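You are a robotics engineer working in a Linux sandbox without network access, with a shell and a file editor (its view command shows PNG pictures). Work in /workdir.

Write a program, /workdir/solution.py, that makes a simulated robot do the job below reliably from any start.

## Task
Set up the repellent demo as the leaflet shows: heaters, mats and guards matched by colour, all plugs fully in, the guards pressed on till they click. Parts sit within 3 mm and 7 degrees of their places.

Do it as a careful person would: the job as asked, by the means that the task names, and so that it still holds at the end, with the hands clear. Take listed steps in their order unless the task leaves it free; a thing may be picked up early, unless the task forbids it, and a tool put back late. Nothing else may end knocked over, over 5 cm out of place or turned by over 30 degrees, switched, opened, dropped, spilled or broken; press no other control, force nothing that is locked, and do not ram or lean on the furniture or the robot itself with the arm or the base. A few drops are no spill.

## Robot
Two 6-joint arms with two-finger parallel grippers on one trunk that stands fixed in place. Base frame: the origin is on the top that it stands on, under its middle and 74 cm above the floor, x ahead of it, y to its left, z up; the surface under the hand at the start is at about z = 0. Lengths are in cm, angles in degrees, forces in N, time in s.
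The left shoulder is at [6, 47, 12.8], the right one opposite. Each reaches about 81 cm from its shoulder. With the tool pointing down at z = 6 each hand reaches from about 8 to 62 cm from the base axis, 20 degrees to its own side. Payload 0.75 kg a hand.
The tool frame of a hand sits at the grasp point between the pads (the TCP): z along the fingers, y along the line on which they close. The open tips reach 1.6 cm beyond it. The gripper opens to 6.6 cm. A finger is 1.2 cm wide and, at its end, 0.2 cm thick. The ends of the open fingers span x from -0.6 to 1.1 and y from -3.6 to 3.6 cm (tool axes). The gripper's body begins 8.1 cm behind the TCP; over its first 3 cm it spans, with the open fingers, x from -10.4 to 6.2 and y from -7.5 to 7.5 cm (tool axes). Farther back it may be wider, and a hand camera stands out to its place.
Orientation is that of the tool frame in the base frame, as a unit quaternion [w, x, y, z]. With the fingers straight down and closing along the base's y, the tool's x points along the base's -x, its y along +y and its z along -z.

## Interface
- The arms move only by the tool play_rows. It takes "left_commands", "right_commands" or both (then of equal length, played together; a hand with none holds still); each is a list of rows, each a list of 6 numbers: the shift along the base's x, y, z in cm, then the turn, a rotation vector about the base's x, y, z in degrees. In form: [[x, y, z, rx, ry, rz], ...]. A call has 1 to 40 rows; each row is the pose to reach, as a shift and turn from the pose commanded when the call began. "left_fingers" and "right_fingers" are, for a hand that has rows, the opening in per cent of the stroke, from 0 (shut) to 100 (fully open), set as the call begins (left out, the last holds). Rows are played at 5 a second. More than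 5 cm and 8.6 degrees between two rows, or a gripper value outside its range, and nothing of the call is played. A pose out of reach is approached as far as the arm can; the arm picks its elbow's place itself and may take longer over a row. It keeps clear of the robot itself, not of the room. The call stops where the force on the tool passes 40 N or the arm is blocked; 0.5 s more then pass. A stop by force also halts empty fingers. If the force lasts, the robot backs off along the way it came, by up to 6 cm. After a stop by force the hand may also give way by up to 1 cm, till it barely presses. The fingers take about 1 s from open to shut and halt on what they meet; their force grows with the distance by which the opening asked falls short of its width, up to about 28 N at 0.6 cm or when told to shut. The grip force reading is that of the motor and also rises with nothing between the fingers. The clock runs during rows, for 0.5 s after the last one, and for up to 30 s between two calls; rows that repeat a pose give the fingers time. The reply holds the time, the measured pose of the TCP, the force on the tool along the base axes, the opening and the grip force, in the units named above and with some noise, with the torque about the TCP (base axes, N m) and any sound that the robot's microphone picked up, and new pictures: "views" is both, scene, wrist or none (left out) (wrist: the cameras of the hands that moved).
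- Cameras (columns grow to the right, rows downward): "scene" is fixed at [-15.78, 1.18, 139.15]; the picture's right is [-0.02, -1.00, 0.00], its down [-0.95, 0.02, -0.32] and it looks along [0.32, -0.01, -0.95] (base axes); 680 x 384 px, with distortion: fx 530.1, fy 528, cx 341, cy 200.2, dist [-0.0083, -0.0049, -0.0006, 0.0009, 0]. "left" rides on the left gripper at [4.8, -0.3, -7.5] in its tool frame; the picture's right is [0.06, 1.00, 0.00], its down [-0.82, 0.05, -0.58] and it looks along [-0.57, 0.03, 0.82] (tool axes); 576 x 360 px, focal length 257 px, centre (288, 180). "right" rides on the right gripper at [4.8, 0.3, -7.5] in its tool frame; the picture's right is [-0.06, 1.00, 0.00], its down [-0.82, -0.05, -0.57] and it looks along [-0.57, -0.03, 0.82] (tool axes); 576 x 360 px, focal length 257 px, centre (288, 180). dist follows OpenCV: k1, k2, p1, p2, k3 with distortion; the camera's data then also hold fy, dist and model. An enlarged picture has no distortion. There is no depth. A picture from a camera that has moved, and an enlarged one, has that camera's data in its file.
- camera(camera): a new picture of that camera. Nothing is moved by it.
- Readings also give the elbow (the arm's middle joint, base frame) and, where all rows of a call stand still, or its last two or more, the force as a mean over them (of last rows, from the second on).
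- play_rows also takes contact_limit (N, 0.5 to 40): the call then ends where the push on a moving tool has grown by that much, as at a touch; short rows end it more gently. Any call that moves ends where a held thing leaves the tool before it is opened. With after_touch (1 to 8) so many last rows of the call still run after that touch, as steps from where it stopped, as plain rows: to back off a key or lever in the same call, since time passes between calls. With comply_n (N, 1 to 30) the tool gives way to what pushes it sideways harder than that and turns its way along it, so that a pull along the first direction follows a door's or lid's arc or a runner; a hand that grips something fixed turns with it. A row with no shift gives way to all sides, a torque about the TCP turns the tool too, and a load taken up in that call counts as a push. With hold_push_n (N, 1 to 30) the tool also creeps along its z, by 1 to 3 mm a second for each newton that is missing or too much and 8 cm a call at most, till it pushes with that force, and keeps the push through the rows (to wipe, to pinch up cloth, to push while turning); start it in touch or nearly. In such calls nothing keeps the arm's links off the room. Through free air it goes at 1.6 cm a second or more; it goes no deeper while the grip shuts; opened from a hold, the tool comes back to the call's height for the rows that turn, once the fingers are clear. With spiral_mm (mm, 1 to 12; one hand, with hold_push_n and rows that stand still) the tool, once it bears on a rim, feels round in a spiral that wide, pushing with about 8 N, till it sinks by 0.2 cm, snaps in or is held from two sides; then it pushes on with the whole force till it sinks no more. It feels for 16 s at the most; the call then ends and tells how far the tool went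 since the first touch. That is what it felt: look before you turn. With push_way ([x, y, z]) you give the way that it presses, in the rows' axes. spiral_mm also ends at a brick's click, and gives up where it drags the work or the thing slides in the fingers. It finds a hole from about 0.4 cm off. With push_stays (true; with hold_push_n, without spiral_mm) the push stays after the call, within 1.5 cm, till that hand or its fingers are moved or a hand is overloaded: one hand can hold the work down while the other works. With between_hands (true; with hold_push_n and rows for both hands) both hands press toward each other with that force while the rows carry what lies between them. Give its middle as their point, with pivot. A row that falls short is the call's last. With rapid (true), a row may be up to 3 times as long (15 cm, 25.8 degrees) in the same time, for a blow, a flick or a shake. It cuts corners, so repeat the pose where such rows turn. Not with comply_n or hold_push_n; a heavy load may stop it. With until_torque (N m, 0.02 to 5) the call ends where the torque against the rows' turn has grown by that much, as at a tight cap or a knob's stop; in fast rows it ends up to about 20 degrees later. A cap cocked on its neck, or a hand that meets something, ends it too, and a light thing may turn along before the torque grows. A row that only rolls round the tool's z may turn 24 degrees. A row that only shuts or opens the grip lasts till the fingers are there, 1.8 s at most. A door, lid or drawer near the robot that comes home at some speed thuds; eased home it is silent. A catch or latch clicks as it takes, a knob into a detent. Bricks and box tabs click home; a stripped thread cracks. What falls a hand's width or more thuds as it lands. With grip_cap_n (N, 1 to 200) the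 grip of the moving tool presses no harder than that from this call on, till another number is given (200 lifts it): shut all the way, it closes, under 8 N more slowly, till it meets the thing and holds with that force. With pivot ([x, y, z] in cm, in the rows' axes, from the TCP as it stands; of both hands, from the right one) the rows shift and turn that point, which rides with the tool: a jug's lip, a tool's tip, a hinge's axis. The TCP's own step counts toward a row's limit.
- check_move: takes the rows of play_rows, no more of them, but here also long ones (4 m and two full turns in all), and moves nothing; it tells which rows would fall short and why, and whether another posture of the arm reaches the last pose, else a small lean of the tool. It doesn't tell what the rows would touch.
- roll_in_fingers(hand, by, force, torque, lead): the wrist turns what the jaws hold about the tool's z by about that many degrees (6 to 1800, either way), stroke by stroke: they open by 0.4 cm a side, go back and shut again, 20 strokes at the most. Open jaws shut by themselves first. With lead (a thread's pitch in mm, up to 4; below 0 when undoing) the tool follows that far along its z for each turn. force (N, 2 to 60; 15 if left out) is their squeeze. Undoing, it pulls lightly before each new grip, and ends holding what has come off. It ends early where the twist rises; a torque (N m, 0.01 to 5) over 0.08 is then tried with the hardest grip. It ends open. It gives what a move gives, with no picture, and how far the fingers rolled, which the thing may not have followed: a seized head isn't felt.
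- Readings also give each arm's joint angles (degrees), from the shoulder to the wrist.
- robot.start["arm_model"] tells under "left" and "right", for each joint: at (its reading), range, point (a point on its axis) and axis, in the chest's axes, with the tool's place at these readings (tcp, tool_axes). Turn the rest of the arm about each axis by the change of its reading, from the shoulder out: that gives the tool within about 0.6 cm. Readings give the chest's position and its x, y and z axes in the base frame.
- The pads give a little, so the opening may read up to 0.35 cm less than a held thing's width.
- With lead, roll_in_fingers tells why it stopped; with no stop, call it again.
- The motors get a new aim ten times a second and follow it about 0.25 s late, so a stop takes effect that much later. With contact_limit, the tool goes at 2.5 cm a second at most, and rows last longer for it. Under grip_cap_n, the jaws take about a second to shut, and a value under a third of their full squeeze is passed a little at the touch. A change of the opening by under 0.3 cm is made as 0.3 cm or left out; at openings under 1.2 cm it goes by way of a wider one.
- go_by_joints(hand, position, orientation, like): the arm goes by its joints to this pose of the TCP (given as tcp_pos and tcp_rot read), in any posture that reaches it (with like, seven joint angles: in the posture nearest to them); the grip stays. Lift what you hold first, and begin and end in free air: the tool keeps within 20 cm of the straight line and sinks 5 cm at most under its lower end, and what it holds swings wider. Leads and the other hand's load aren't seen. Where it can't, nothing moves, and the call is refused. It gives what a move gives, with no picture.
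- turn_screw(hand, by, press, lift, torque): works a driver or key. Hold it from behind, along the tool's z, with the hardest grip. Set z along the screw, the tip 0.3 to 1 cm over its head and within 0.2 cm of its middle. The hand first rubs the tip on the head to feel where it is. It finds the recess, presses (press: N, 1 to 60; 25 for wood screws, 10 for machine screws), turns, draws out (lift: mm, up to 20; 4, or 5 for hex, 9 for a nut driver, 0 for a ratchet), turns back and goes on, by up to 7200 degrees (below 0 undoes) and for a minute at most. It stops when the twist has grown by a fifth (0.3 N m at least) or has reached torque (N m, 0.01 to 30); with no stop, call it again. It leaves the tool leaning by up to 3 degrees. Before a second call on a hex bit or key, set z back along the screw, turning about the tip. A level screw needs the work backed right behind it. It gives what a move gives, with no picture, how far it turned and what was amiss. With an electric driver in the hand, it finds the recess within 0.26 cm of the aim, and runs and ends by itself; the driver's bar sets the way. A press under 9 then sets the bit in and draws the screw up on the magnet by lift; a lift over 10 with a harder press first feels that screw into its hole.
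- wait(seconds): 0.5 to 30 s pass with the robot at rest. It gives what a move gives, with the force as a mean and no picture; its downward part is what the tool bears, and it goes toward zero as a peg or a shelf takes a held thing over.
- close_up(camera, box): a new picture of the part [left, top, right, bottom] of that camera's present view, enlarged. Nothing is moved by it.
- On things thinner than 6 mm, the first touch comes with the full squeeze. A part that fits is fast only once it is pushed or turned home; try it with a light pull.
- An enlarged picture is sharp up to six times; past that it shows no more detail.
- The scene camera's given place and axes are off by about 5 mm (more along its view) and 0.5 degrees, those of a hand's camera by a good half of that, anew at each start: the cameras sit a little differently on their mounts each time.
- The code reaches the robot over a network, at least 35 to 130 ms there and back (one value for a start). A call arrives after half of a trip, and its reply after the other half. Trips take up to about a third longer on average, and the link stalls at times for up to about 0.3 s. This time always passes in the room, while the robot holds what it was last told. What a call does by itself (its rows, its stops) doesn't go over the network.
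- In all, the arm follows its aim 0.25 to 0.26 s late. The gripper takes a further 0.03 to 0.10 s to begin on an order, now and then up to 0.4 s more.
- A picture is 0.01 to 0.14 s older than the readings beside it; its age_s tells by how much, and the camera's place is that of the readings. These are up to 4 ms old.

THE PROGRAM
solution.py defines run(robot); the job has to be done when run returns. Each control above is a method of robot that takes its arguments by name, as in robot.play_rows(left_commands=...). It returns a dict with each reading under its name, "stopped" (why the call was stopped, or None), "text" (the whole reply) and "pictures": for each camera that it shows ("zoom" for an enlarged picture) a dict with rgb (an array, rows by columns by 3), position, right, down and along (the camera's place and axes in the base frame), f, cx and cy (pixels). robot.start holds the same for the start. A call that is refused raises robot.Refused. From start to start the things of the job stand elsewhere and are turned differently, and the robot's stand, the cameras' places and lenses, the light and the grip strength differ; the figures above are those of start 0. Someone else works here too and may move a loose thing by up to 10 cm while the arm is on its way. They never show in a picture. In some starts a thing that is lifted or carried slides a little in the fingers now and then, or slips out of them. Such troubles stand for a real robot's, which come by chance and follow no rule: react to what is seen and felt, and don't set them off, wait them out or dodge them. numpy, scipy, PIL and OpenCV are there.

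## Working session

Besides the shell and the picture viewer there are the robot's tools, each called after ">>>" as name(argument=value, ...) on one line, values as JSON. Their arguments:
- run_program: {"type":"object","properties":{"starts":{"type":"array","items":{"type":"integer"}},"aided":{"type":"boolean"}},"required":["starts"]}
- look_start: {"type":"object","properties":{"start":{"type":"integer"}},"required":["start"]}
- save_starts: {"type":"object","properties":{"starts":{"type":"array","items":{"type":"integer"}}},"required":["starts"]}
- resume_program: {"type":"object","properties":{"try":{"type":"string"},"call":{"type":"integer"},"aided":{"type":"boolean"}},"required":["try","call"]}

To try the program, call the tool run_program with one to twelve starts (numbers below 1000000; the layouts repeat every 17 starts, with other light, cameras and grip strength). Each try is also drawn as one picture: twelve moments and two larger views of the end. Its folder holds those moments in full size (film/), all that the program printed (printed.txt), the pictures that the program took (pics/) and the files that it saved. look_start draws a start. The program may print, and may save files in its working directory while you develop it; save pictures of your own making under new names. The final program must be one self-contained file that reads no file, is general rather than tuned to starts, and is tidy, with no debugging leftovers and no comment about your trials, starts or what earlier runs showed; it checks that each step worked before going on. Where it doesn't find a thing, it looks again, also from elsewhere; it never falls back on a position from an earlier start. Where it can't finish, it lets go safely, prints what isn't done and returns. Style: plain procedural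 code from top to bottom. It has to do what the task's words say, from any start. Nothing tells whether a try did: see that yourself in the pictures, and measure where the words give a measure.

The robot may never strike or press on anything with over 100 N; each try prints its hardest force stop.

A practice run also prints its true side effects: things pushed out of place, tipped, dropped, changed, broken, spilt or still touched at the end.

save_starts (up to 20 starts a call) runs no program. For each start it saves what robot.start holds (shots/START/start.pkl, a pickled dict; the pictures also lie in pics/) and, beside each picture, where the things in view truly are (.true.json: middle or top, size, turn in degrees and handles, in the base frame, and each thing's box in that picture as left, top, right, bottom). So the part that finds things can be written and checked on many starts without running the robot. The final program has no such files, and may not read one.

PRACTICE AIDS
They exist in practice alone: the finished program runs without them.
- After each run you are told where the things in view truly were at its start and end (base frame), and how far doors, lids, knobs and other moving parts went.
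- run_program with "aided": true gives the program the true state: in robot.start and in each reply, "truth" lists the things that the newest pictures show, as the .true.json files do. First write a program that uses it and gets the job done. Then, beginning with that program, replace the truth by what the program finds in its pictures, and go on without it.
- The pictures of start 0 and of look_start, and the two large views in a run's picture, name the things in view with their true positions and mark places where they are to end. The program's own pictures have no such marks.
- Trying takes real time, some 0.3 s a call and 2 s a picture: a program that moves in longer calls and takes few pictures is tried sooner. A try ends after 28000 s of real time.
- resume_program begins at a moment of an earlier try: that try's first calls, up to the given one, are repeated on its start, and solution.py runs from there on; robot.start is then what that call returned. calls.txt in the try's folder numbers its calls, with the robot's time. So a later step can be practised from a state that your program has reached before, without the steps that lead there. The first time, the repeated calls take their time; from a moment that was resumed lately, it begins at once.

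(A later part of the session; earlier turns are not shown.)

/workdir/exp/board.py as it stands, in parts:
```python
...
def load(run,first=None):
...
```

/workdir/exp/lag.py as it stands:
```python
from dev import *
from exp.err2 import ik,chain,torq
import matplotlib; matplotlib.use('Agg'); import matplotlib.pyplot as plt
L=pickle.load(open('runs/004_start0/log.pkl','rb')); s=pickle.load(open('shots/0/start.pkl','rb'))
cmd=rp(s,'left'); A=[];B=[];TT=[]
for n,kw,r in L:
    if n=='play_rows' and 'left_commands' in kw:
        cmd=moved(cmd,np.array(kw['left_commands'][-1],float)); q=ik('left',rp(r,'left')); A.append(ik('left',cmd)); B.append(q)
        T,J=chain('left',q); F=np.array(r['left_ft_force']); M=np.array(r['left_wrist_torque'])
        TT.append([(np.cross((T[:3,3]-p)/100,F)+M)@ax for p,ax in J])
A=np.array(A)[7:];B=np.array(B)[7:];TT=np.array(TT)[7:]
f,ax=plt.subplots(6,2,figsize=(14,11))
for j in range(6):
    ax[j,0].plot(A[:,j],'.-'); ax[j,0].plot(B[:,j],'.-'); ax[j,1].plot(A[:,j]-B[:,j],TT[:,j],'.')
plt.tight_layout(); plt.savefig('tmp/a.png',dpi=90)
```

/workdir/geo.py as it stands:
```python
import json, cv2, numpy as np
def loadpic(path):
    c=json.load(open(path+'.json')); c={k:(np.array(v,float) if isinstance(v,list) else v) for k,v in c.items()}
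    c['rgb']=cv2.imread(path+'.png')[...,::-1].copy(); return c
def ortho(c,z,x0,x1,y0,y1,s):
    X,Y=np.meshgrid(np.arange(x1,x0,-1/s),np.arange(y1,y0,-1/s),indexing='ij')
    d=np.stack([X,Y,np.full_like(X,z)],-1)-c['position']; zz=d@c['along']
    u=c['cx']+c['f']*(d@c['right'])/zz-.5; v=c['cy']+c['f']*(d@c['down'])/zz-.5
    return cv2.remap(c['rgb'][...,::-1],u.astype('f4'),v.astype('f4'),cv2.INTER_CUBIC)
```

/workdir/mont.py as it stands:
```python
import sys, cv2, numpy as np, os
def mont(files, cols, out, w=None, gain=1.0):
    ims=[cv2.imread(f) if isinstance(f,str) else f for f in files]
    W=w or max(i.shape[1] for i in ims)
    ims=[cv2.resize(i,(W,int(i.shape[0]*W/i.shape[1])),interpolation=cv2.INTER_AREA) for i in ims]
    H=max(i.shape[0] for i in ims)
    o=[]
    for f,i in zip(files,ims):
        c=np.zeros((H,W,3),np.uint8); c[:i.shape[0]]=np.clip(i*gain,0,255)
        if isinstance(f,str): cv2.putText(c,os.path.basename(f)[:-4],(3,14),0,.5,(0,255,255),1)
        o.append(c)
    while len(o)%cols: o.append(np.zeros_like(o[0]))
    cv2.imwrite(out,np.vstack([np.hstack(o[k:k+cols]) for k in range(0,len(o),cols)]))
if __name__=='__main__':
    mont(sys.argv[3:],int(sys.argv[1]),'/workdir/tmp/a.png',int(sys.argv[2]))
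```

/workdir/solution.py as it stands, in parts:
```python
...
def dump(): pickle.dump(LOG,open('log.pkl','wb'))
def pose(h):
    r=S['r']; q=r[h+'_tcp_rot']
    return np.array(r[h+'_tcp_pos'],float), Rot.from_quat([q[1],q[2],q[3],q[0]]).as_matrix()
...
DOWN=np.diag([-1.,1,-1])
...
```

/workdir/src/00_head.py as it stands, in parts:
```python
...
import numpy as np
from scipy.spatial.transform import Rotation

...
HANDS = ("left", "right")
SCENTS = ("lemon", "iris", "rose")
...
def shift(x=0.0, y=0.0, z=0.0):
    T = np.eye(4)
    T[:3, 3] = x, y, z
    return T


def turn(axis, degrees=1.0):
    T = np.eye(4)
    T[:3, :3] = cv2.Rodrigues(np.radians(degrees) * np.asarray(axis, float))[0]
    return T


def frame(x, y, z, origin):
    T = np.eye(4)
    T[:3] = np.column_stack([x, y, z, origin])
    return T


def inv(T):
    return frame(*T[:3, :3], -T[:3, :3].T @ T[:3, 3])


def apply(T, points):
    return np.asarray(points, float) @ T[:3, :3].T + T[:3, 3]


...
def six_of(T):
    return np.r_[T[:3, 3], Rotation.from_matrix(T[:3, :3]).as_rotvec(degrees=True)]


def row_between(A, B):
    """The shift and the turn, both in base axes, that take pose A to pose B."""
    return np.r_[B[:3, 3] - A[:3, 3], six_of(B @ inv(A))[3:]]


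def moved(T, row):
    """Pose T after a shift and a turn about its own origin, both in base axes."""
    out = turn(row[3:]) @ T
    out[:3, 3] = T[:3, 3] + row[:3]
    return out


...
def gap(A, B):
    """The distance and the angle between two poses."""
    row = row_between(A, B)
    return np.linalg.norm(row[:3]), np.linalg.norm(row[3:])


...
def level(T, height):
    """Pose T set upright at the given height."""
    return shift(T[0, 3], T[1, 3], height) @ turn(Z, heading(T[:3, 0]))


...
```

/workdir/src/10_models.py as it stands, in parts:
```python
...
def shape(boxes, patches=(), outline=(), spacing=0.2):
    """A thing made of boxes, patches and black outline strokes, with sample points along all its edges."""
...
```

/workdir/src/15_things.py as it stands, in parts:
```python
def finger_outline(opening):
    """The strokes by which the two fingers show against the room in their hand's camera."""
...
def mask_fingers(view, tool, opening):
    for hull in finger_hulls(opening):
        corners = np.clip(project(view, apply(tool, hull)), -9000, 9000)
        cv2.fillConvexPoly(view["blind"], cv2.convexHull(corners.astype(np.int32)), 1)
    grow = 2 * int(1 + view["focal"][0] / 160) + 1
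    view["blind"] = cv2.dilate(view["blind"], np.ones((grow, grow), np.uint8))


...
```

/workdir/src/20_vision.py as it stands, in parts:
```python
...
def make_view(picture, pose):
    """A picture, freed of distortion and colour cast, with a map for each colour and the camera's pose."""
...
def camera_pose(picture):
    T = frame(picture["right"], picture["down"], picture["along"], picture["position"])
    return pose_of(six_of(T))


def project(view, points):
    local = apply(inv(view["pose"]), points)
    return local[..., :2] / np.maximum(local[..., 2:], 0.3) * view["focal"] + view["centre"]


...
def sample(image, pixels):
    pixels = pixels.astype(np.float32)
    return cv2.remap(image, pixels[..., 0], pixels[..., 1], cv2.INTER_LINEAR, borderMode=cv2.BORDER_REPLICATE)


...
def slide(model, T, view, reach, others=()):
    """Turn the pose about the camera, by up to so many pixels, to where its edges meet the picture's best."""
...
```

View /workdir/tmp/a.png

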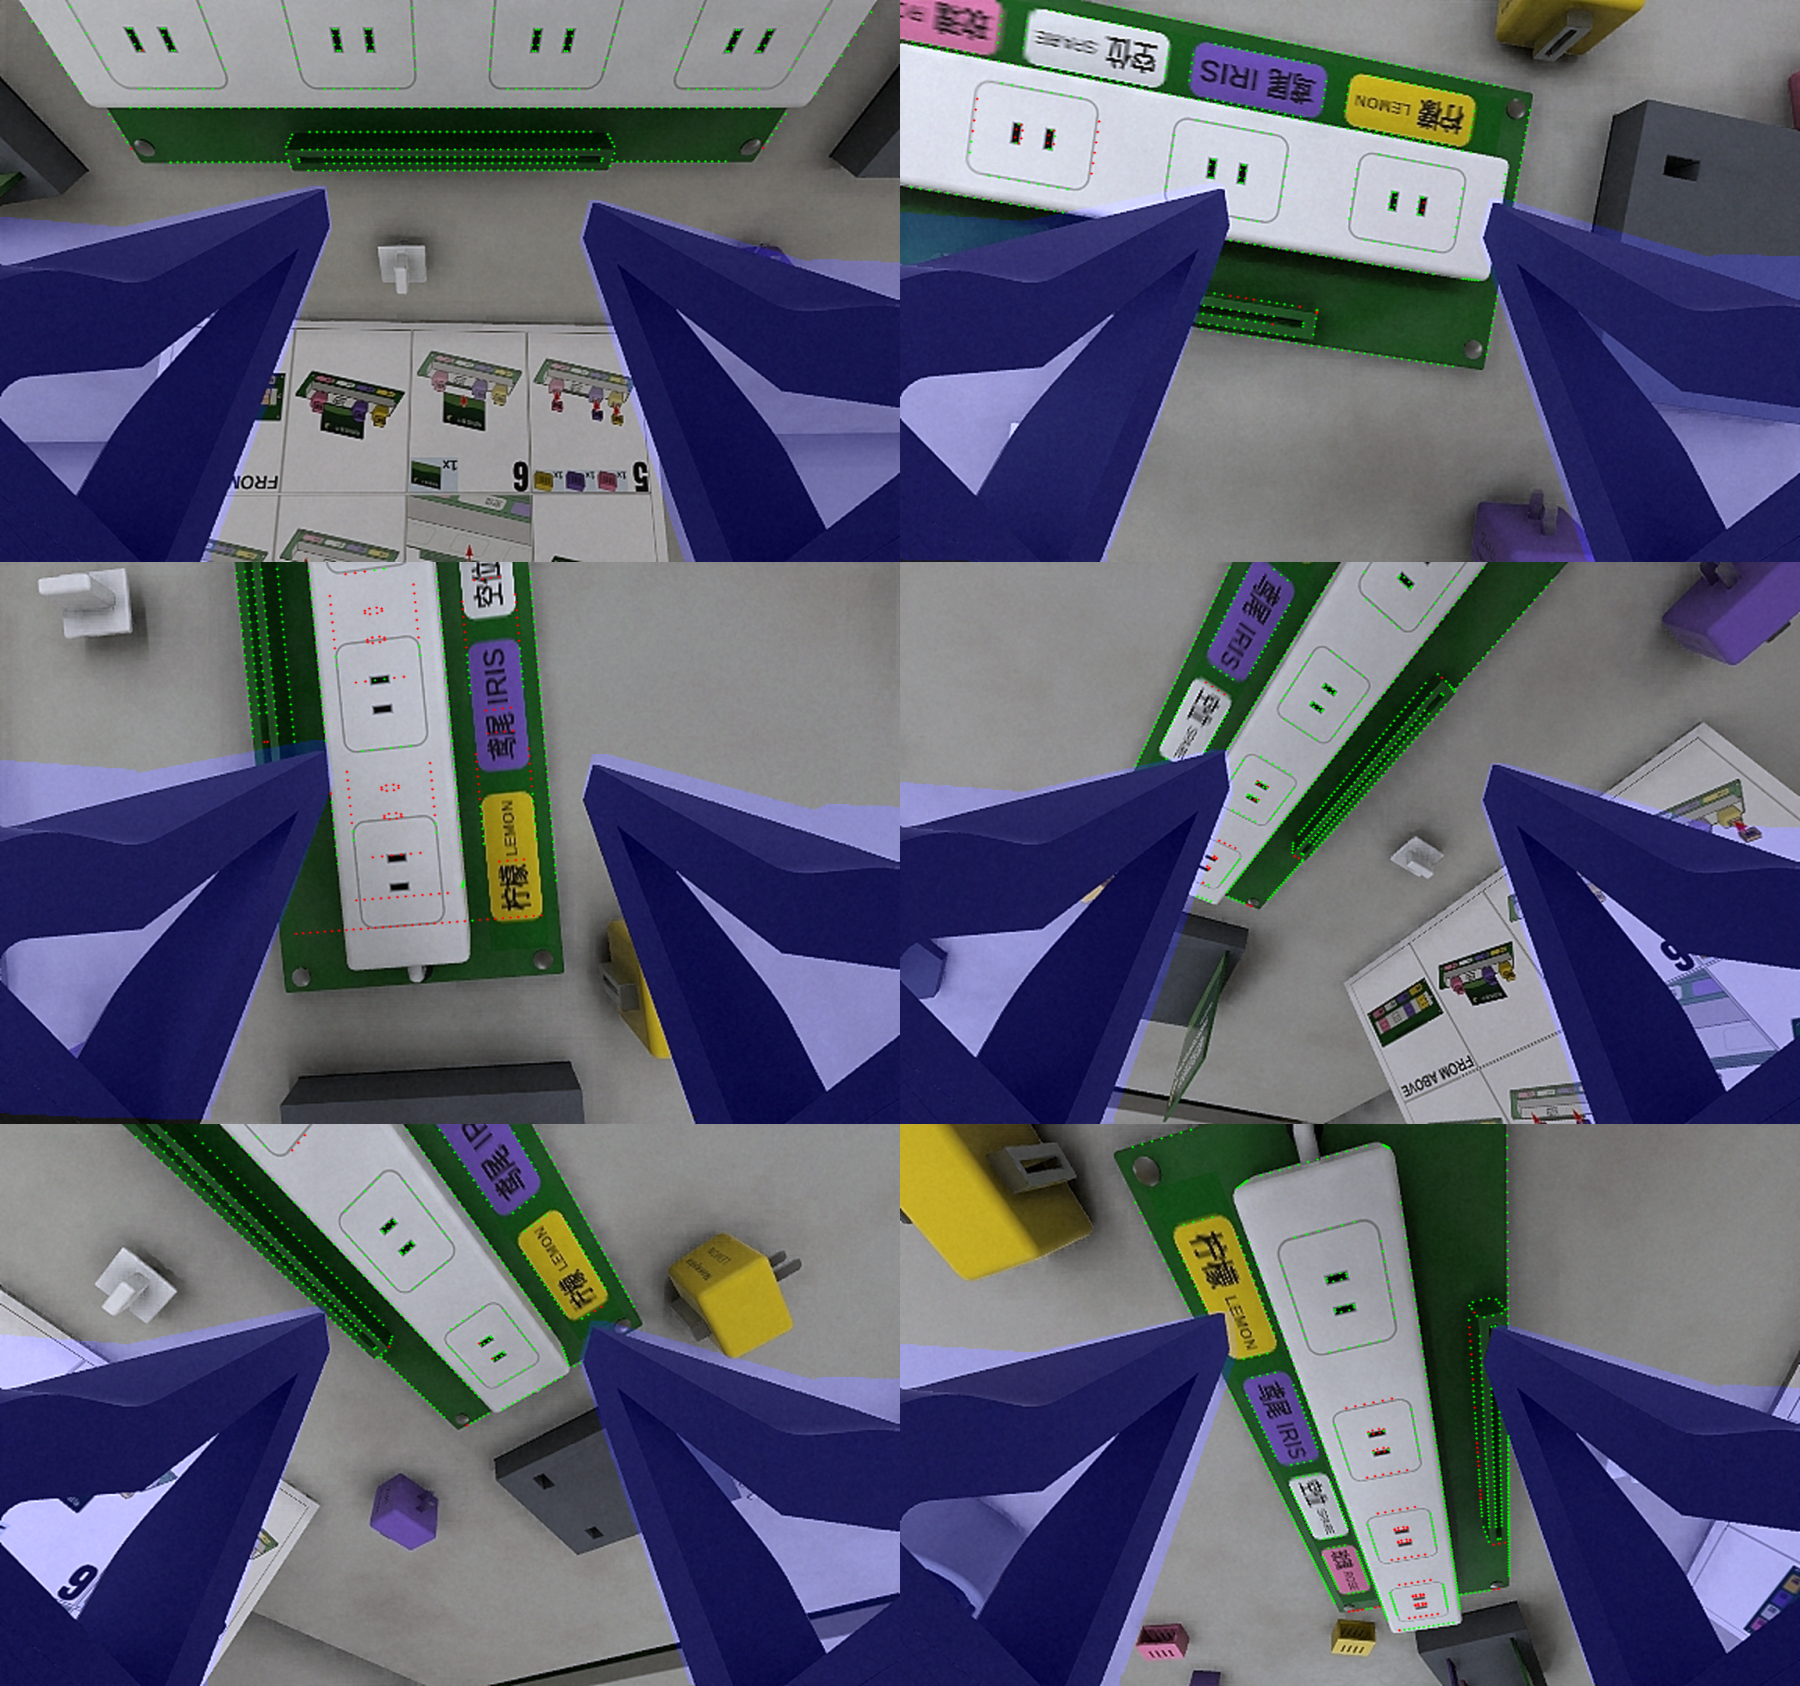

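```bash
cd /workdir; rm tmp/a.png; cat >> mont.py <<'E'
def plot(series,W=600,H=170,line=True):
    im=np.full((H,W,3),255,np.uint8); xs=np.concatenate([s[0] for s in series]); ys=np.concatenate([s[1] for s in series])
    f=lambda x,y:(int(50+(x-xs.min())/(np.ptp(xs)+1e-9)*(W-60)),int(H-15-(y-ys.min())/(np.ptp(ys)+1e-9)*(H-25)))
    for (x,y),c in zip(series,[(200,0,0),(0,0,220),(0,150,0),(0,0,0)]):
        p=[f(a,b) for a,b in zip(x,y)]
        for q in p: cv2.circle(im,q,2,c,-1)
        if line: cv2.polylines(im,[np.array(p)],False,c)
    for t,p in ((ys.max(),(0,12)),(ys.min(),(0,H-15)),(xs.min(),(50,H-2)),(xs.max(),(W-50,H-2))): cv2.putText(im,'%.2f'%t,p,0,.4,(0,0,0))
    return im
E
sed -i '/matplotlib/d; /^f,ax=plt/,$d' exp/lag.py; cat >> exp/lag.py <<'E'
from mont import plot
n=np.arange(len(A)); ims=[]
for j in range(6): ims+=[plot([(n,A[:,j]),(n,B[:,j])]),plot([(A[:,j]-B[:,j],TT[:,j])],line=False)]
mont(ims,2,'tmp/a.png')
E
./py exp/lag.py
```

```text
(no output)
```

View /workdir/tmp/a.png

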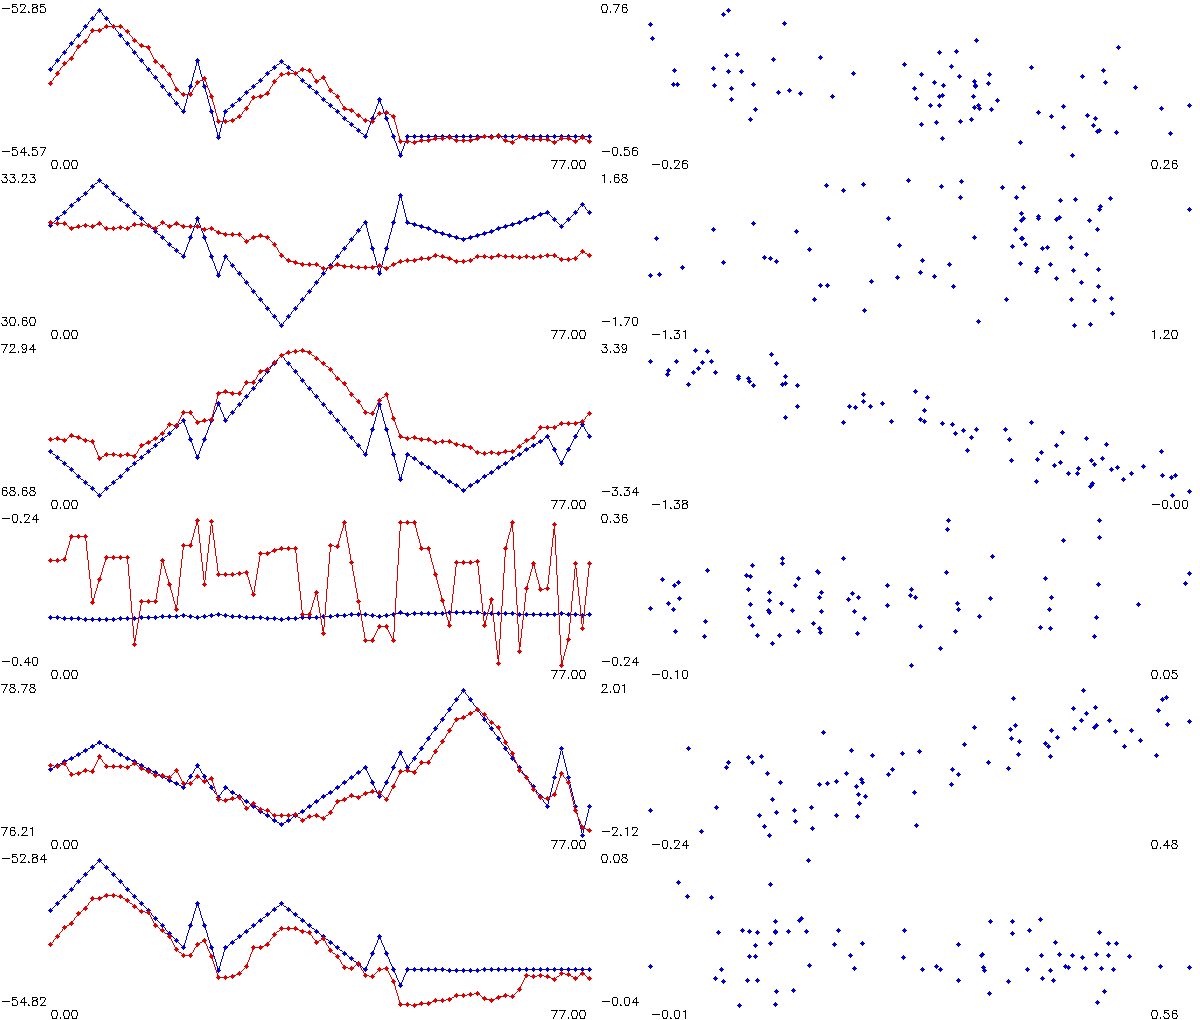

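```bash
cd /workdir; cat > src/30_kin.py <<'E'

# ---------------------------------------------------------------- the arms' geometry

STATE = {}
ARMS = {hand: {} for hand in HANDS}
JOINT_AXES = (Z, Y, Y, Z, Y, Z)
JOINT_RANGE = np.array([[-170, 170], [-88, 77], [7, 163], [-168, 168], [14, 121], [-168, 168]])


def forward(hand, joints):
    """The tool's pose at these joint angles."""
    arm = ARMS[hand]
    T = shift(*arm["shoulder"])
    for axis, degrees, length in zip(JOINT_AXES, joints, arm["links"]):
        T = T @ turn(axis, degrees) @ shift(z=length)
    return T


def inverse(hand, T):
    """The joint angles, elbow up, that bring the tool to this pose or as near as they can."""
    arm = ARMS[hand]
    _, upper, fore, _, _, tool = arm["links"]
    wrist = T[:3, 3] - tool * T[:3, 2] - arm["shoulder"]
    bend = np.arccos(np.clip((wrist @ wrist - upper ** 2 - fore ** 2) / (2 * upper * fore), -1, 1))
    lean = np.arctan2(np.hypot(*wrist[:2]), wrist[2]) - np.arctan2(fore * np.sin(bend), upper + fore * np.cos(bend))
    waist = np.arctan2(wrist[1], wrist[0])
    R = (turn(Y, -np.degrees(lean + bend)) @ turn(Z, -np.degrees(waist)) @ T)[:3, :3]
    return np.degrees([waist, lean, bend, np.arctan2(R[1, 2], R[0, 2]), np.arccos(np.clip(R[2, 2], -1, 1)),
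                       np.arctan2(R[2, 1], -R[2, 0])])


def true_pose(hand, joints):
    """Where the tool truly is when the motors read these angles."""
    arm = ARMS[hand]
    return forward(hand, joints + arm["bias"][:6]) @ shift(*arm["bias"][6:])


def joints_for(hand, T):
    """What the motors have to read for the tool to be truly at this pose."""
    arm = ARMS[hand]
    return inverse(hand, T @ shift(*-arm["bias"][6:])) - arm["bias"][:6]


def leeway(hand, T):
    """How many degrees the tightest joint has to spare at this pose; below zero, the pose is out of reach."""
    joints = joints_for(hand, T)
    return min((joints - JOINT_RANGE[:, 0]).min(), (JOINT_RANGE[:, 1] - joints).min())


def read_pose(reply, hand):
    w, x, y, z = reply[hand + "_tcp_rot"]
    return frame(*Rotation.from_quat([x, y, z, w]).as_matrix().T, reply[hand + "_tcp_pos"])


def note(reply):
    """Keep what a reply tells about the arms."""
    for hand, arm in ARMS.items():
        if hand + "_tcp_pos" in reply:
            arm["read"] = read_pose(reply, hand)
            arm["joints"] = inverse(hand, arm["read"])
            arm["opening"] = reply[hand + "_gripper_width"]
            arm["force"] = np.array(reply[hand + "_ft_force"], float)
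    return reply


def tool_pose(hand):
    return true_pose(hand, ARMS[hand]["joints"])


def set_up(robot):
    STATE.update(robot=robot, things={}, board=None)
    start = robot.start
    for hand, arm in ARMS.items():
        model = start["arm_model"][hand]
        shoulder, elbow, wrist, tcp = np.array([model["point"][1], model["point"][3], model["point"][5], model["tcp"]])
        upper, fore, tool = np.linalg.norm([elbow - shoulder, wrist - elbow, tcp - wrist], axis=1)
        arm.update(shoulder=shoulder + start["chest position"], links=(0, upper, fore, 0, 0, tool), bias=np.zeros(9),
                   aim=read_pose(start, hand), mount=np.eye(4), drag=np.zeros(6), load=None)
    note(start)

E
cat > exp/log.py <<'E'

import pickle, time
LOG=[]
class Logged:
    def __init__(s,r): s._r=r; s.start=r.start; s.Refused=r.Refused
    def __getattr__(s,n):
        f=getattr(s._r,n)
        def g(**kw):
            r=f(**kw); LOG.append((n,kw,{k:v for k,v in r.items() if k!='pictures'})); return r
        return g
np.set_printoptions(precision=2,suppress=True,linewidth=200)
def run(robot):
    try: main(Logged(robot))
    finally: pickle.dump(LOG,open('log.pkl','wb'))
E
cat > exp/e4.py <<'E'
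def play(hand,qs,**kw):
    arm=ARMS[hand]; Ts=[forward(hand,q) for q in qs]
    r=note(STATE['robot'].play_rows(**{hand+'_commands':[row_between(arm['aim'],T).tolist() for T in Ts]},**kw)); arm['aim']=Ts[-1]; return r
def goto(hand,T):
    q0=inverse(hand,ARMS[hand]['aim']); q1=inverse(hand,T); play(hand,np.linspace(q0,q1,25)[1:]); return q1
def main(robot):
    set_up(robot); out=[]
    goto('right',shift(22,-45,28)@DOWN)
    for T in (shift(20,30,14)@DOWN,shift(33,12,14)@DOWN,shift(33,-2,14)@DOWN,shift(33,-12,14)@turn(X,-40)@turn(Z,90)@DOWN):
        q=goto('left',T); rec=[]
        for s in [.5,1,1.5,2,2.5,3,3,3,2.5,2,1.5,1,.5,0,-.5,-1,-1.5,-2,-2.5,-3,-3,-3,-2.5,-2,-1.5,-1,-.5,0,.5,1,1,1]:
            qc=q+s*np.array([.3,1,-.8,.5,.5,.5]); r=play('left',[qc]); rec.append(np.r_[qc,ARMS['left']['joints'],r['t'],r['left_ft_force']])
        # dither
        for amp in (0,1):
            play('left',[q+np.array([.3,1,-.8,.5,.5,.5])*3*(2*amp-1)]*2)
            play('left',[q+np.array([.3,1,-.8,.5,.5,.5])*a*(-1)**(k//2) for k,a in enumerate(np.repeat(np.linspace(2.4,0,10),2))])
            print('dither',ARMS['left']['joints']-q, row_between(T,ARMS['left']['read']))
        out.append(np.array(rec))
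    pickle.dump(out,open('out.pkl','wb'))
E
cat src/*.py exp/e4.py exp/log.py > solution.py
```

```text
(no output)
```

>>> run_program(starts=[8])

```text
start 8: the program ran to its end; ended at 170 s after 149 calls; force stops 0; side effects: none; picture: runs/006_start8/film.png
truly, at the start (base frame, cm): lemon repellent mat middle [37.3, -41.8, 3.3], turned -59.0 degrees; iris repellent mat middle [31.7, -32.4, 3.3], turned -59.0 degrees; rose repellent mat middle [34.5, -37.1, 3.3], turned -59.0 degrees; scent card middle [39.9, -33.8, 6.7], turned -59.0 degrees; lemon heater middle [14.4, 22.5, 2.2], turned 144.0 degrees; lemon guard middle [12.6, -32.0, 0.9], turned 154.0 degrees; iris heater middle [42.3, 43.1, 2.2], turned -30.0 degrees; iris guard middle [20.0, -30.8, 0.9], turned -175.0 degrees; rose heater middle [17.0, 32.1, 2.2], turned 28.0 degrees; rose guard middle [19.6, -13.6, 0.9], turned -42.0 degrees; socket cover middle [17.8, 12.1, 1.8], turned 165.0 degrees; leaflet middle [60.0, -1.7, 13.3], turned -90.0 degrees; plug holder middle [32.0, 30.0, 1.2], turned -90.0 degrees; mat holder middle [36.9, -35.6, 1.3], turned -59.0 degrees
truly, at the end (base frame, cm): lemon repellent mat middle [37.3, -41.8, 3.3], turned -59.0 degrees; iris repellent mat middle [31.7, -32.4, 3.3], turned -59.0 degrees; rose repellent mat middle [34.5, -37.1, 3.3], turned -59.0 degrees; scent card middle [39.9, -33.8, 6.7], turned -59.0 degrees; lemon heater middle [14.4, 22.5, 2.2], turned 144.0 degrees; lemon guard middle [12.6, -32.0, 0.9], turned 154.0 degrees; iris heater middle [42.3, 43.1, 2.2], turned -30.0 degrees; iris guard middle [20.0, -30.8, 0.9], turned -175.0 degrees; rose heater middle [17.0, 32.1, 2.2], turned 28.0 degrees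; rose guard middle [19.6, -13.6, 0.9], turned -42.0 degrees; socket cover middle [17.8, 12.1, 1.8], turned 165.0 degrees; mat holder middle [36.9, -35.6, 1.3], turned -59.0 degrees; leaflet middle [60.0, -1.7, 13.3], turned -90.0 degrees; plug holder middle [32.0, 30.0, 1.2], turned -90.0 degrees
dither [ 0.29 -1.1   0.12 -0.05  0.57  0.3 ] [-0.11  0.28  0.36 -0.34 -0.23 -0.  ]
dither [ 0.3  -0.93  0.29 -0.06  0.39  0.2 ] [-0.12  0.29  0.21 -0.23 -0.11  0.11]
dither [-0.01  0.21  0.81 -0.01 -0.29  0.22] [-0.17  0.2  -0.58  0.57  0.46 -0.23]
dither [-0.02  0.02  0.96  0.03 -0.57 -0.37] [-0.15  0.18 -0.51  0.34  0.23  0.34]
dither [-0.14 -0.03  1.83  0.23 -1.14 -0.33] [-0.08  0.03 -0.91  0.69  0.11  0.23]
dither [-0.19 -0.07  2.06  0.45 -0.93 -0.45] [-0.12  0.16 -0.99  1.15  0.11  0.34]
dither [-0.49  0.95 -0.45  2.07  1.07 -1.99] [-0.22  0.14 -1.15  2.28  0.24  0.43]
dither [-0.39  1.18 -0.39  2.11  0.85 -1.91] [-0.08  0.16 -1.42  2.39  0.19  0.53]
```

```bash
cd /workdir; ./py - <<'E'
from dev import *
from mont import plot
O=pickle.load(open('runs/006_start8/out.pkl','rb')); ims=[]
for j in range(6):
    for o in O: ims.append(plot([(o[:,j]-o[13,j],o[:,6+j]-o[13,j]),(o[:,j]-o[13,j],o[:,j]-o[13,j])],W=350,H=190))
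mont(ims,4,'tmp/a.png')
print(O[1][:,[1,7,2,8,12,13,14,15]])
E
```

```text
[[29.29 28.2  71.62 73.18 52.4  -5.5   6.9  -2.4 ]
 [29.79 28.78 71.22 72.54 53.1  -5.7   7.4  -3.5 ]
 [30.29 29.08 70.82 72.38 53.9  -6.    6.8  -2.8 ]
 [30.79 29.65 70.42 71.89 54.6  -6.4   7.1  -2.4 ]
 [31.29 30.08 70.02 71.64 55.5  -5.8   7.2  -2.4 ]
 [31.79 30.51 69.62 71.33 56.2  -5.4   7.3  -2.3 ]
 [31.79 30.53 69.62 71.28 57.   -5.4   6.9  -2.2 ]
 [31.79 30.51 69.62 71.28 57.8  -4.    7.   -1.8 ]
 [31.29 30.51 70.02 71.27 58.6  -3.9   5.7  -2.2 ]
 [30.79 30.54 70.42 71.23 59.4   1.2  -2.    1.8 ]
 [30.29 30.56 70.82 71.22 60.1   2.8  -4.    1.  ]
 [29.79 30.48 71.22 71.55 60.9   5.3  -6.4   1.4 ]
 [29.29 30.54 71.62 71.95 61.7   7.5  -8.6   0.9 ]
 [28.79 30.17 72.02 72.18 62.6   6.2  -8.    0.7 ]
 [28.29 29.37 72.42 73.   63.4   5.7  -7.5   1.6 ]
 [27.79 29.15 72.82 73.18 64.2   6.5  -7.3  -0.1 ]
 [27.29 28.32 73.22 73.73 65.    5.7  -8.3   1.8 ]
 [26.79 27.91 73.62 74.13 65.8   5.6  -8.9   0.7 ]
 [26.29 27.45 74.02 74.54 66.5   5.9  -8.1   1.1 ]
 [25.79 27.   74.42 74.76 67.3   5.8  -7.1   0.  ]
 [25.79 27.02 74.42 74.71 68.    5.1  -7.8   0.3 ]
 [25.79 27.   74.42 74.75 68.8   4.6  -5.8  -0.6 ]
 [26.29 26.93 74.02 74.83 69.5   3.1  -4.3  -0.4 ]
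 [26.79 26.94 73.62 74.85 70.3   1.7  -4.4   0.1 ]
 [27.29 26.88 73.22 74.84 71.1  -1.8   2.8  -1.4 ]
 [27.79 26.92 72.82 74.23 71.8  -5.5   6.2  -2.6 ]
 [28.29 27.14 72.42 73.72 72.6  -5.6   7.2  -2.1 ]
 [28.79 27.56 72.02 73.52 73.3  -6.    7.5  -2.8 ]
 [29.29 28.02 71.62 73.1  74.2  -5.4   7.   -1.7 ]
 [29.79 28.33 71.22 73.01 75.   -6.3   7.6  -2.6 ]
 [29.79 28.36 71.22 72.94 75.7  -5.5   5.5  -3.3 ]
 [29.79 28.39 71.22 72.89 76.5  -5.2   6.6  -2.3 ]]
```

View /workdir/tmp/a.png

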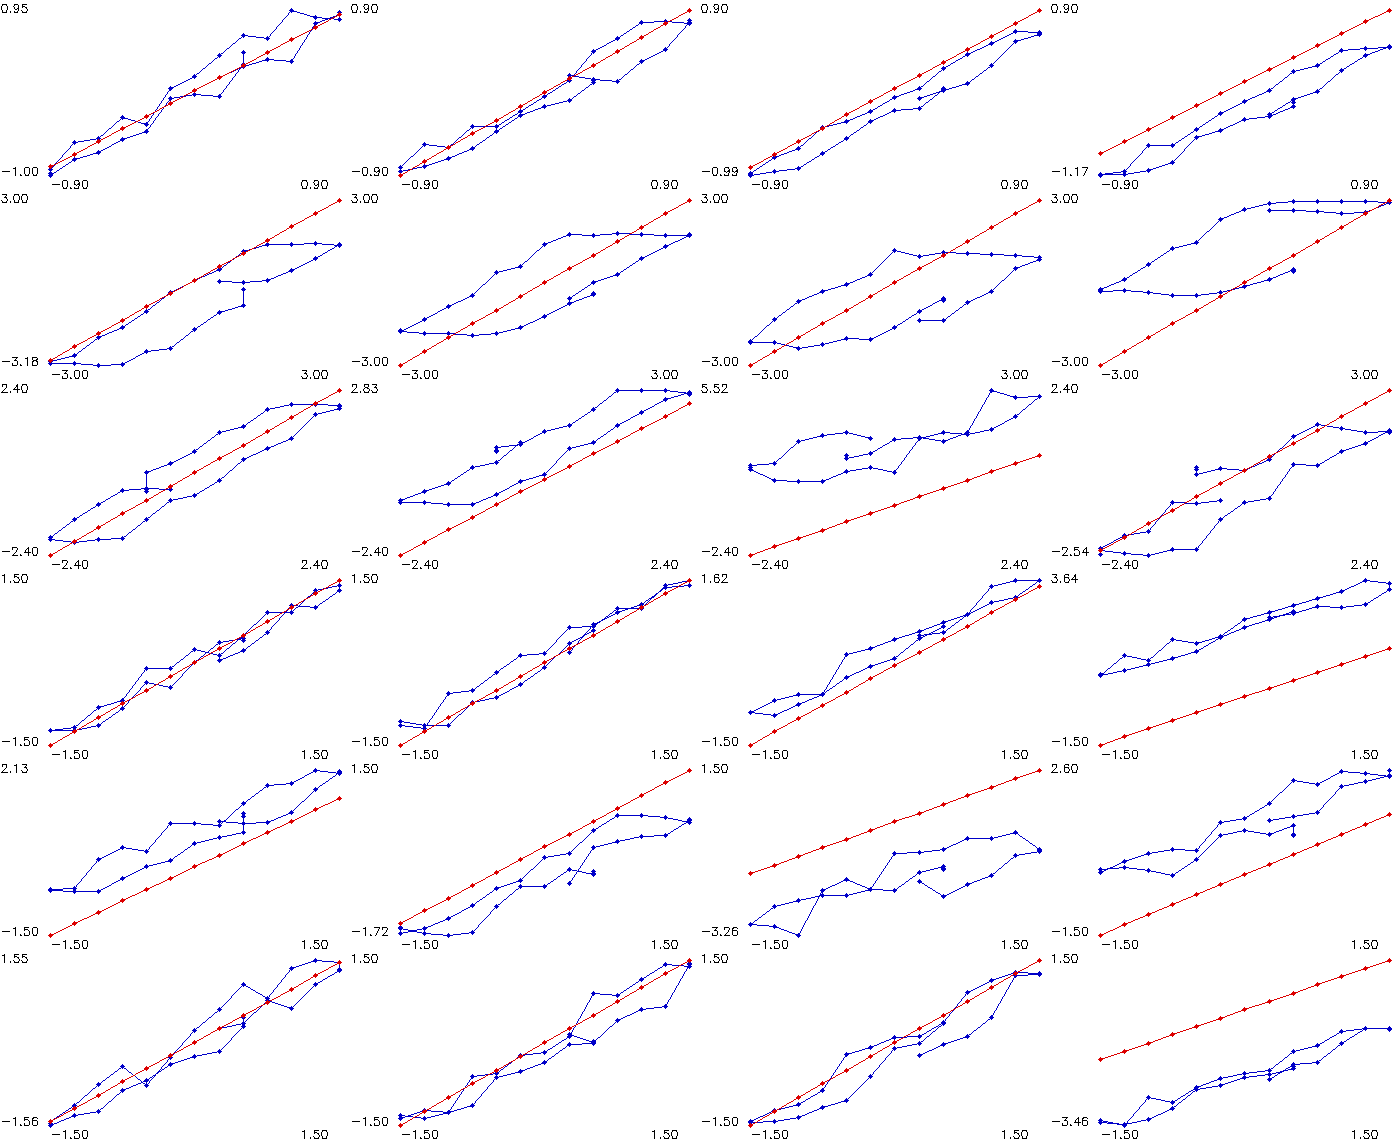

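```bash
cd /workdir
cat > src/35_move.py <<'E'

# ---------------------------------------------------------------- moving

STICTION = np.array([0.11, 0.95, 0.43, 0.06, 0.22, 0.15])


class Trouble(Exception):
    """A step did not go as planned."""


def play(hand, path, opening=None, **options):
    """Command the arm along a list of joint angles, and keep track of how far each joint lags in its friction."""
    arm = ARMS[hand]
    poses = [forward(hand, joints) for joints in path]
    if opening is not None:
        options[hand + "_fingers"] = float(np.clip(100 * opening / 6.6, 0, 100))
    options[hand + "_commands"] = [row_between(arm["aim"], T).tolist() for T in poses]
    lag = inverse(hand, arm["aim"]) - arm["joints"]
    reply = note(STATE["robot"].play_rows(**options))
    if reply["stopped"] or "hold_push_n" in options:
        arm.update(aim=arm["read"], drag=np.zeros(6))
    else:
        arm.update(aim=poses[-1], drag=np.clip(arm["drag"] + path[-1] - arm["joints"] - lag, -STICTION, STICTION))
    return reply


def aimed(hand):
    return inverse(hand, ARMS[hand]["aim"])


def follow(hand, path, pace=1.0, **options):
    """Go through a list of joint angles, in rows that are short enough."""
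    here, rows = aimed(hand), []
    offset = here - ARMS[hand]["joints"] - ARMS[hand]["drag"]
    for joints in path:
        joints = np.r_[joints[:2], max(joints[2], 6.0), joints[3:]]
        goal = joints + np.clip(offset, -1.5, 1.5) + STICTION * np.clip(joints - here, -1, 1)
        poses = [forward(hand, q) for q in np.linspace(here, goal, 7)]
        length, twist = 6 * np.max([gap(a, b) for a, b in zip(poses, poses[1:])], axis=0)
        count = int(max(length / 3.2, twist / 6.5, np.abs(goal - here).max() / 9) / pace) + 1
        rows += list(np.linspace(here, goal, count + 1)[1:])
        here = goal
    for first in range(0, len(rows), 40):
        reply = play(hand, rows[first:first + 40], **options)
        if reply["stopped"]:
            raise Trouble(f"the {hand} arm was stopped: {reply['stopped']}")
    return reply


def straight(hand, start, goal):
    """Joint angles along the straight way between two poses of the tool."""
    row = row_between(start, goal)
    count = int(max(np.linalg.norm(row[:3]) / 1.5, np.linalg.norm(row[3:]) / 5)) + 1
    return [joints_for(hand, moved(start, row * share)) for share in np.arange(1, count + 1) / count]


def glide(hand, goal, pace=1.0, **options):
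    return follow(hand, straight(hand, tool_pose(hand), goal), pace, **options)


def miss_at(hand, goal, point):
    """How far a point of the tool, and the tool's turn, are from where the goal has them."""
    return row_between(tool_pose(hand) @ shift(*point), goal @ shift(*point))


def nudge(hand, row, point, loose=0.6, **options):
    """Move a point of the tool by a small shift and turn, leading each joint through its friction."""
    arm = ARMS[hand]
    here = true_pose(hand, arm["joints"]) @ shift(*point)
    jacobian = np.column_stack([row_between(here, true_pose(hand, arm["joints"] + 0.1 * e) @ shift(*point)) / 0.1
                                for e in np.eye(6)])
    weight = 1 / np.array([0.02, 0.02, 0.04, loose, loose, loose])
    effort = np.diag(1 + 2 * STICTION)
    free = np.ones(6, bool)
    for _ in range(3):
        step = np.zeros(6)
        A = np.vstack([weight[:, None] * jacobian, 0.3 * effort])[:, free]
        step[free] = np.linalg.lstsq(A, np.r_[weight * row, np.zeros(6)], rcond=None)[0]
        turning_back = step * arm["drag"] < 0.5 * STICTION * np.abs(step)
        idle = free & turning_back & (np.abs(step) < 0.3 * STICTION)
        if not idle.any() or idle.sum() == free.sum():
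            break
        free &= ~idle
    lead = np.where(step != 0, np.sign(step) * STICTION - arm["drag"], 0)
    start = aimed(hand)
    goal = start + np.clip(step, -4, 4) + lead
    count = 1 + int(max(np.array(gap(arm["aim"], forward(hand, goal))) / [2, 4]))
    return play(hand, list(np.linspace(start, goal, count + 1)[1:]), **options)


def settle(hand, goal, point=(0, 0, 0), near=0.04, tries=8):
    """Bring the tool to the goal, and the given point of it exactly so."""
    for _ in range(tries):
        miss = miss_at(hand, goal, point)
        if np.linalg.norm(miss[:3] * [1, 1, 0.5]) < near and np.linalg.norm(miss[3:]) < 0.4 + 6 * near:
            break
        reply = nudge(hand, miss, point)
        if reply["stopped"]:
            raise Trouble(f"the {hand} arm was stopped: {reply['stopped']}")
    return miss_at(hand, goal, point)


def set_fingers(hand, opening, **options):
    return play(hand, [aimed(hand)] * 3, opening, **options)

E
cat > src/40_look.py <<'E'

# ---------------------------------------------------------------- looking

def hand_view(hand, picture):
    """A hand camera's picture as a view from where that camera truly is."""
    arm = ARMS[hand]
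    tool = tool_pose(hand)
    on_tool = inv(arm["read"]) @ camera_pose(picture)
    view = make_view(picture, tool @ arm["mount"] @ on_tool)
    mask_fingers(view, tool, arm["opening"])
    view["tool"] = tool
    return view


def frame_box(view, points, margin):
    """The part of a full view that holds these points, in the view's own proportions and enlarged six times at most."""
    size = np.array(view["blind"].shape[::-1])
    pixels = np.clip(project(view, points), 0, size)
    share = np.clip(((np.ptp(pixels, axis=0) + 2 * margin) / size).max(), 1 / 6, 1)
    corner = np.clip((pixels.max(0) + pixels.min(0) - share * size) / 2, 0, (1 - share) * size)
    return [int(round(value)) for value in (*corner, *(corner + share * size))]


def look(camera, points=None, margin=10):
    """A new view from the scene camera or a hand's camera: all of it, or enlarged on the given points."""
    robot = STATE["robot"]
    if camera != "scene":
        note(robot.wait(seconds=0.5))
    if points is None:
        picture = robot.camera(camera=camera)["pictures"][camera]
    else:
        picture = robot.close_up(camera=camera, box=frame_box(expected_view(camera), points, margin))["pictures"]["zoom"]
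    return make_view(picture, STATE["scene"]["pose"]) if camera == "scene" else hand_view(camera, picture)


def expected_view(camera):
    """A camera's geometry as it stands now, without taking a picture."""
    if camera == "scene":
        return STATE["scene"]
    return {**ARMS[camera]["lens"], "pose": tool_pose(camera) @ ARMS[camera]["eye"]}


def calibrate_mount(hand, picture):
    """Find how the hand's camera truly sits, from the open fingers in its picture."""
    arm = ARMS[hand]
    on_tool = inv(arm["read"]) @ camera_pose(picture)
    view = make_view(picture, on_tool)
    fingers = finger_outline(arm["opening"])
    starts = [slide(fingers, shift(z=depth), view, 20) for depth in (-0.35, 0, 0.35)]
    found = max((fit(fingers, T, [view], (0.3, 0.3, 0.3, 0.2, 0.2, 0.2), prior=np.eye(4)) for T in starts), key=lambda r: r["share"])
    if found["share"] > arm.get("mount_share", 0):
        arm.update(mount=inv(found["pose"]), mount_share=found["share"], eye=inv(found["pose"]) @ on_tool,
                   lens={key: view[key] for key in ("focal", "centre", "blind")})


def place_board(view, guess, rough=False, others=()):
    """The board's pose in a view; from a rough guess it is also sought along its length."""
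    if not rough:
        found = fit(BOARD, guess, [view], (0.5, 0.5, 0.5, 1, 1, 1), (10, 5, 3), others)
        if found["share"] > 0.8:
            return found
    found = fit(BOARD, slide(BOARD, guess, view, 40, others), [view], (3, 3, 3, 5, 5, 5), (24, 12, 6, 3), others)
    for _ in range(2):
        if found["share"] < 0.88:
            tries = [fit(BOARD, found["pose"] @ shift(x), [view], (1, 1, 1, 3, 3, 3), (8, 6, 3), others)
                     for x in (-3, -2, -1.3, -0.6, 0, 0.6, 1.3, 2, 3)]
            found = max([found] + tries, key=lambda r: r["share"])
    return found


def search_board(view):
    """Find the board anywhere on the table by its green field, white strip and coloured labels."""
    spots = [(x, y, BOARD_TOP, 3) for x in np.linspace(-16.8, 16.8, 9) for y in (5, -3.4, -7)]
    spots += [(x, y, STRIP_TOP, 4) for x in np.linspace(-14, 14, 8) for y in (-1.4, 1.4)]
    spots += [(SOCKETS[name] + x, -5.3, BOARD_TOP, k) for k, name in enumerate(SCENTS) for x in (-2, -1, 0, 1, 2)]
    spots = np.array(spots)
    maps = [cv2.blur(cv2.dilate(m, np.ones((3, 3))), (5, 5)) for m in view["maps"][:5]]
    grid = np.array(list(itertools.product(np.arange(15, 55, 1.0), np.arange(-35, 35, 1.0), [0])))
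    best = []
    for yaw in range(-140, -39, 4):
        pixels = project(view, grid[:, None] + apply(turn(Z, yaw), spots[:, :3]))
        score = sum(sample(maps[k], pixels[:, spots[:, 3] == k]).sum(1) for k in range(5))
        best.append((score.max(), shift(*grid[score.argmax()]) @ turn(Z, yaw)))
    best.sort(key=lambda item: -item[0])
    return max((fit(BOARD, T, [view], (2, 2, 1, 1, 1, 5), (8, 5, 3)) for _, T in best[:3]), key=lambda r: r["count"])


def calibrate_arms(sightings, guess):
    """From the tool's poses relative to the board: the board's place and each arm's standing joint errors."""
    spread = np.r_[1.0, 1.0, 0.7, np.tile([0.8, 0.6, 0.8, 3, 3, 3, 0.15, 0.1, 0.25], 2)]

    def misses(x):
        board = shift(x[0], x[1]) @ guess @ turn(Z, x[2])
        for k, hand in enumerate(HANDS):
            ARMS[hand]["bias"] = x[3 + 9 * k:12 + 9 * k]
        rows = [row_between(true_pose(hand, joints), board @ seen) for hand, joints, seen in sightings]
        return np.r_[(np.array(rows) / [0.07, 0.07, 0.07, 0.2, 0.2, 0.2]).ravel(), x / spread]

    x = least_squares(misses, np.zeros(21), loss="soft_l1", diff_step=None, x_scale=spread).x
    STATE["board"] = shift(x[0], x[1]) @ guess @ turn(Z, x[2])
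    return np.abs(misses(x)[:-21]).reshape(-1, 6).max(1)

E
sed -i 's/^from scipy.spatial.transform import Rotation/from scipy.optimize import least_squares\nfrom scipy.spatial.transform import Rotation/' src/00_head.py
./py - <<'E'
from dev import *
for i in range(17):
    s=pickle.load(open(f'shots/{i}/start.pkl','rb')); p=s['pictures']['scene']; v=make_view(p,camera_pose(p)); t=time.time()
    r=search_board(v); B=level(r['pose'],0)
    L=[np.hypot(*(apply(B,(x,0,0))[:2]-[6,47])) for x in SOCKETS.values()]; R=[np.hypot(*(apply(B,(x,0,0))[:2]-[6,-47])) for x in SOCKETS.values()]
    print(i,six_of(r['pose']),'%.2f %d %.1fs'%(r['share'],r['count'],time.time()-t),'L',np.round(L),'R',np.round(R))
E
```

```text
0 [ 33.17  -1.34  -0.77  -0.16   0.23 -90.83] 0.86 769 0.4s L [46. 52. 59. 66.] R [64. 57. 50. 43.]
1 [ 31.22   9.27   0.21  -0.35  -0.12 -89.8 ] 0.87 811 0.4s L [36. 42. 49. 56.] R [72. 65. 58. 51.]
2 [ 31.15 -15.91  -0.4   -0.68   0.02 -90.16] 0.50 448 0.4s L [57. 64. 71. 79.] R [50. 43. 37. 32.]
3 [ 31.78  -4.48  -0.42  -0.26   0.14 -90.25] 0.55 494 0.4s L [47. 54. 61. 68.] R [60. 53. 46. 40.]
4 [ 25.49  -8.39  -0.83  -0.13   1.25 -89.84] 0.82 725 0.4s L [48. 55. 62. 70.] R [54. 47. 40. 33.]
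5 [ 31.92  -1.41  -0.13  -0.48  -0.03 -90.55] 0.70 655 0.4s L [45. 52. 58. 65.] R [63. 56. 49. 43.]
6 [ 31.68  -0.35  -0.24  -0.69   0.24 -90.12] 0.77 683 0.4s L [44. 50. 57. 64.] R [64. 57. 50. 43.]
7 [ 32.48  -9.45   0.21   0.12  -0.   -89.82] 0.86 760 0.4s L [52. 59. 66. 73.] R [56. 49. 43. 37.]
8 [ 32.39   0.58   0.26   0.01   0.19 -89.84] 0.88 788 0.4s L [44. 50. 57. 64.] R [65. 58. 51. 45.]
9 [ 26.65  -4.51   0.57   0.13  -0.05 -90.32] 0.78 656 0.4s L [45. 52. 59. 66.] R [58. 51. 44. 37.]
10 [ 32.37  -0.38   0.42  -0.25  -0.09 -90.32] 0.84 785 0.3s L [44. 51. 58. 65.] R [64. 57. 50. 44.]
11 [ 27.39  -6.17  -0.83  -0.25  -0.08 -90.09] 0.69 646 0.4s L [47. 54. 61. 68.] R [57. 50. 43. 36.]
12 [ 31.3    0.96  -0.64  -0.49   0.39 -89.81] 0.77 685 0.3s L [43. 49. 56. 63.] R [65. 58. 51. 44.]
13 [ 31.28  -0.48  -0.6   -0.51   0.14 -89.99] 0.73 642 0.3s L [44. 50. 57. 64.] R [63. 56. 50. 43.]
14 [ 31.75 -10.47   0.9   -0.41   0.17 -90.41] 0.77 685 0.4s L [53. 59. 67. 74.] R [55. 48. 42. 36.]
15 [ 32.38  -0.01  -0.3   -0.21   0.25 -89.94] 0.84 785 0.4s L [44. 51. 57. 64.] R [64. 57. 51. 44.]
16 [ 30.6    0.01   0.9   -0.13   0.51 -89.57] 0.73 644 0.4s L [43. 50. 57. 64.] R [64. 57. 50. 43.]
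```

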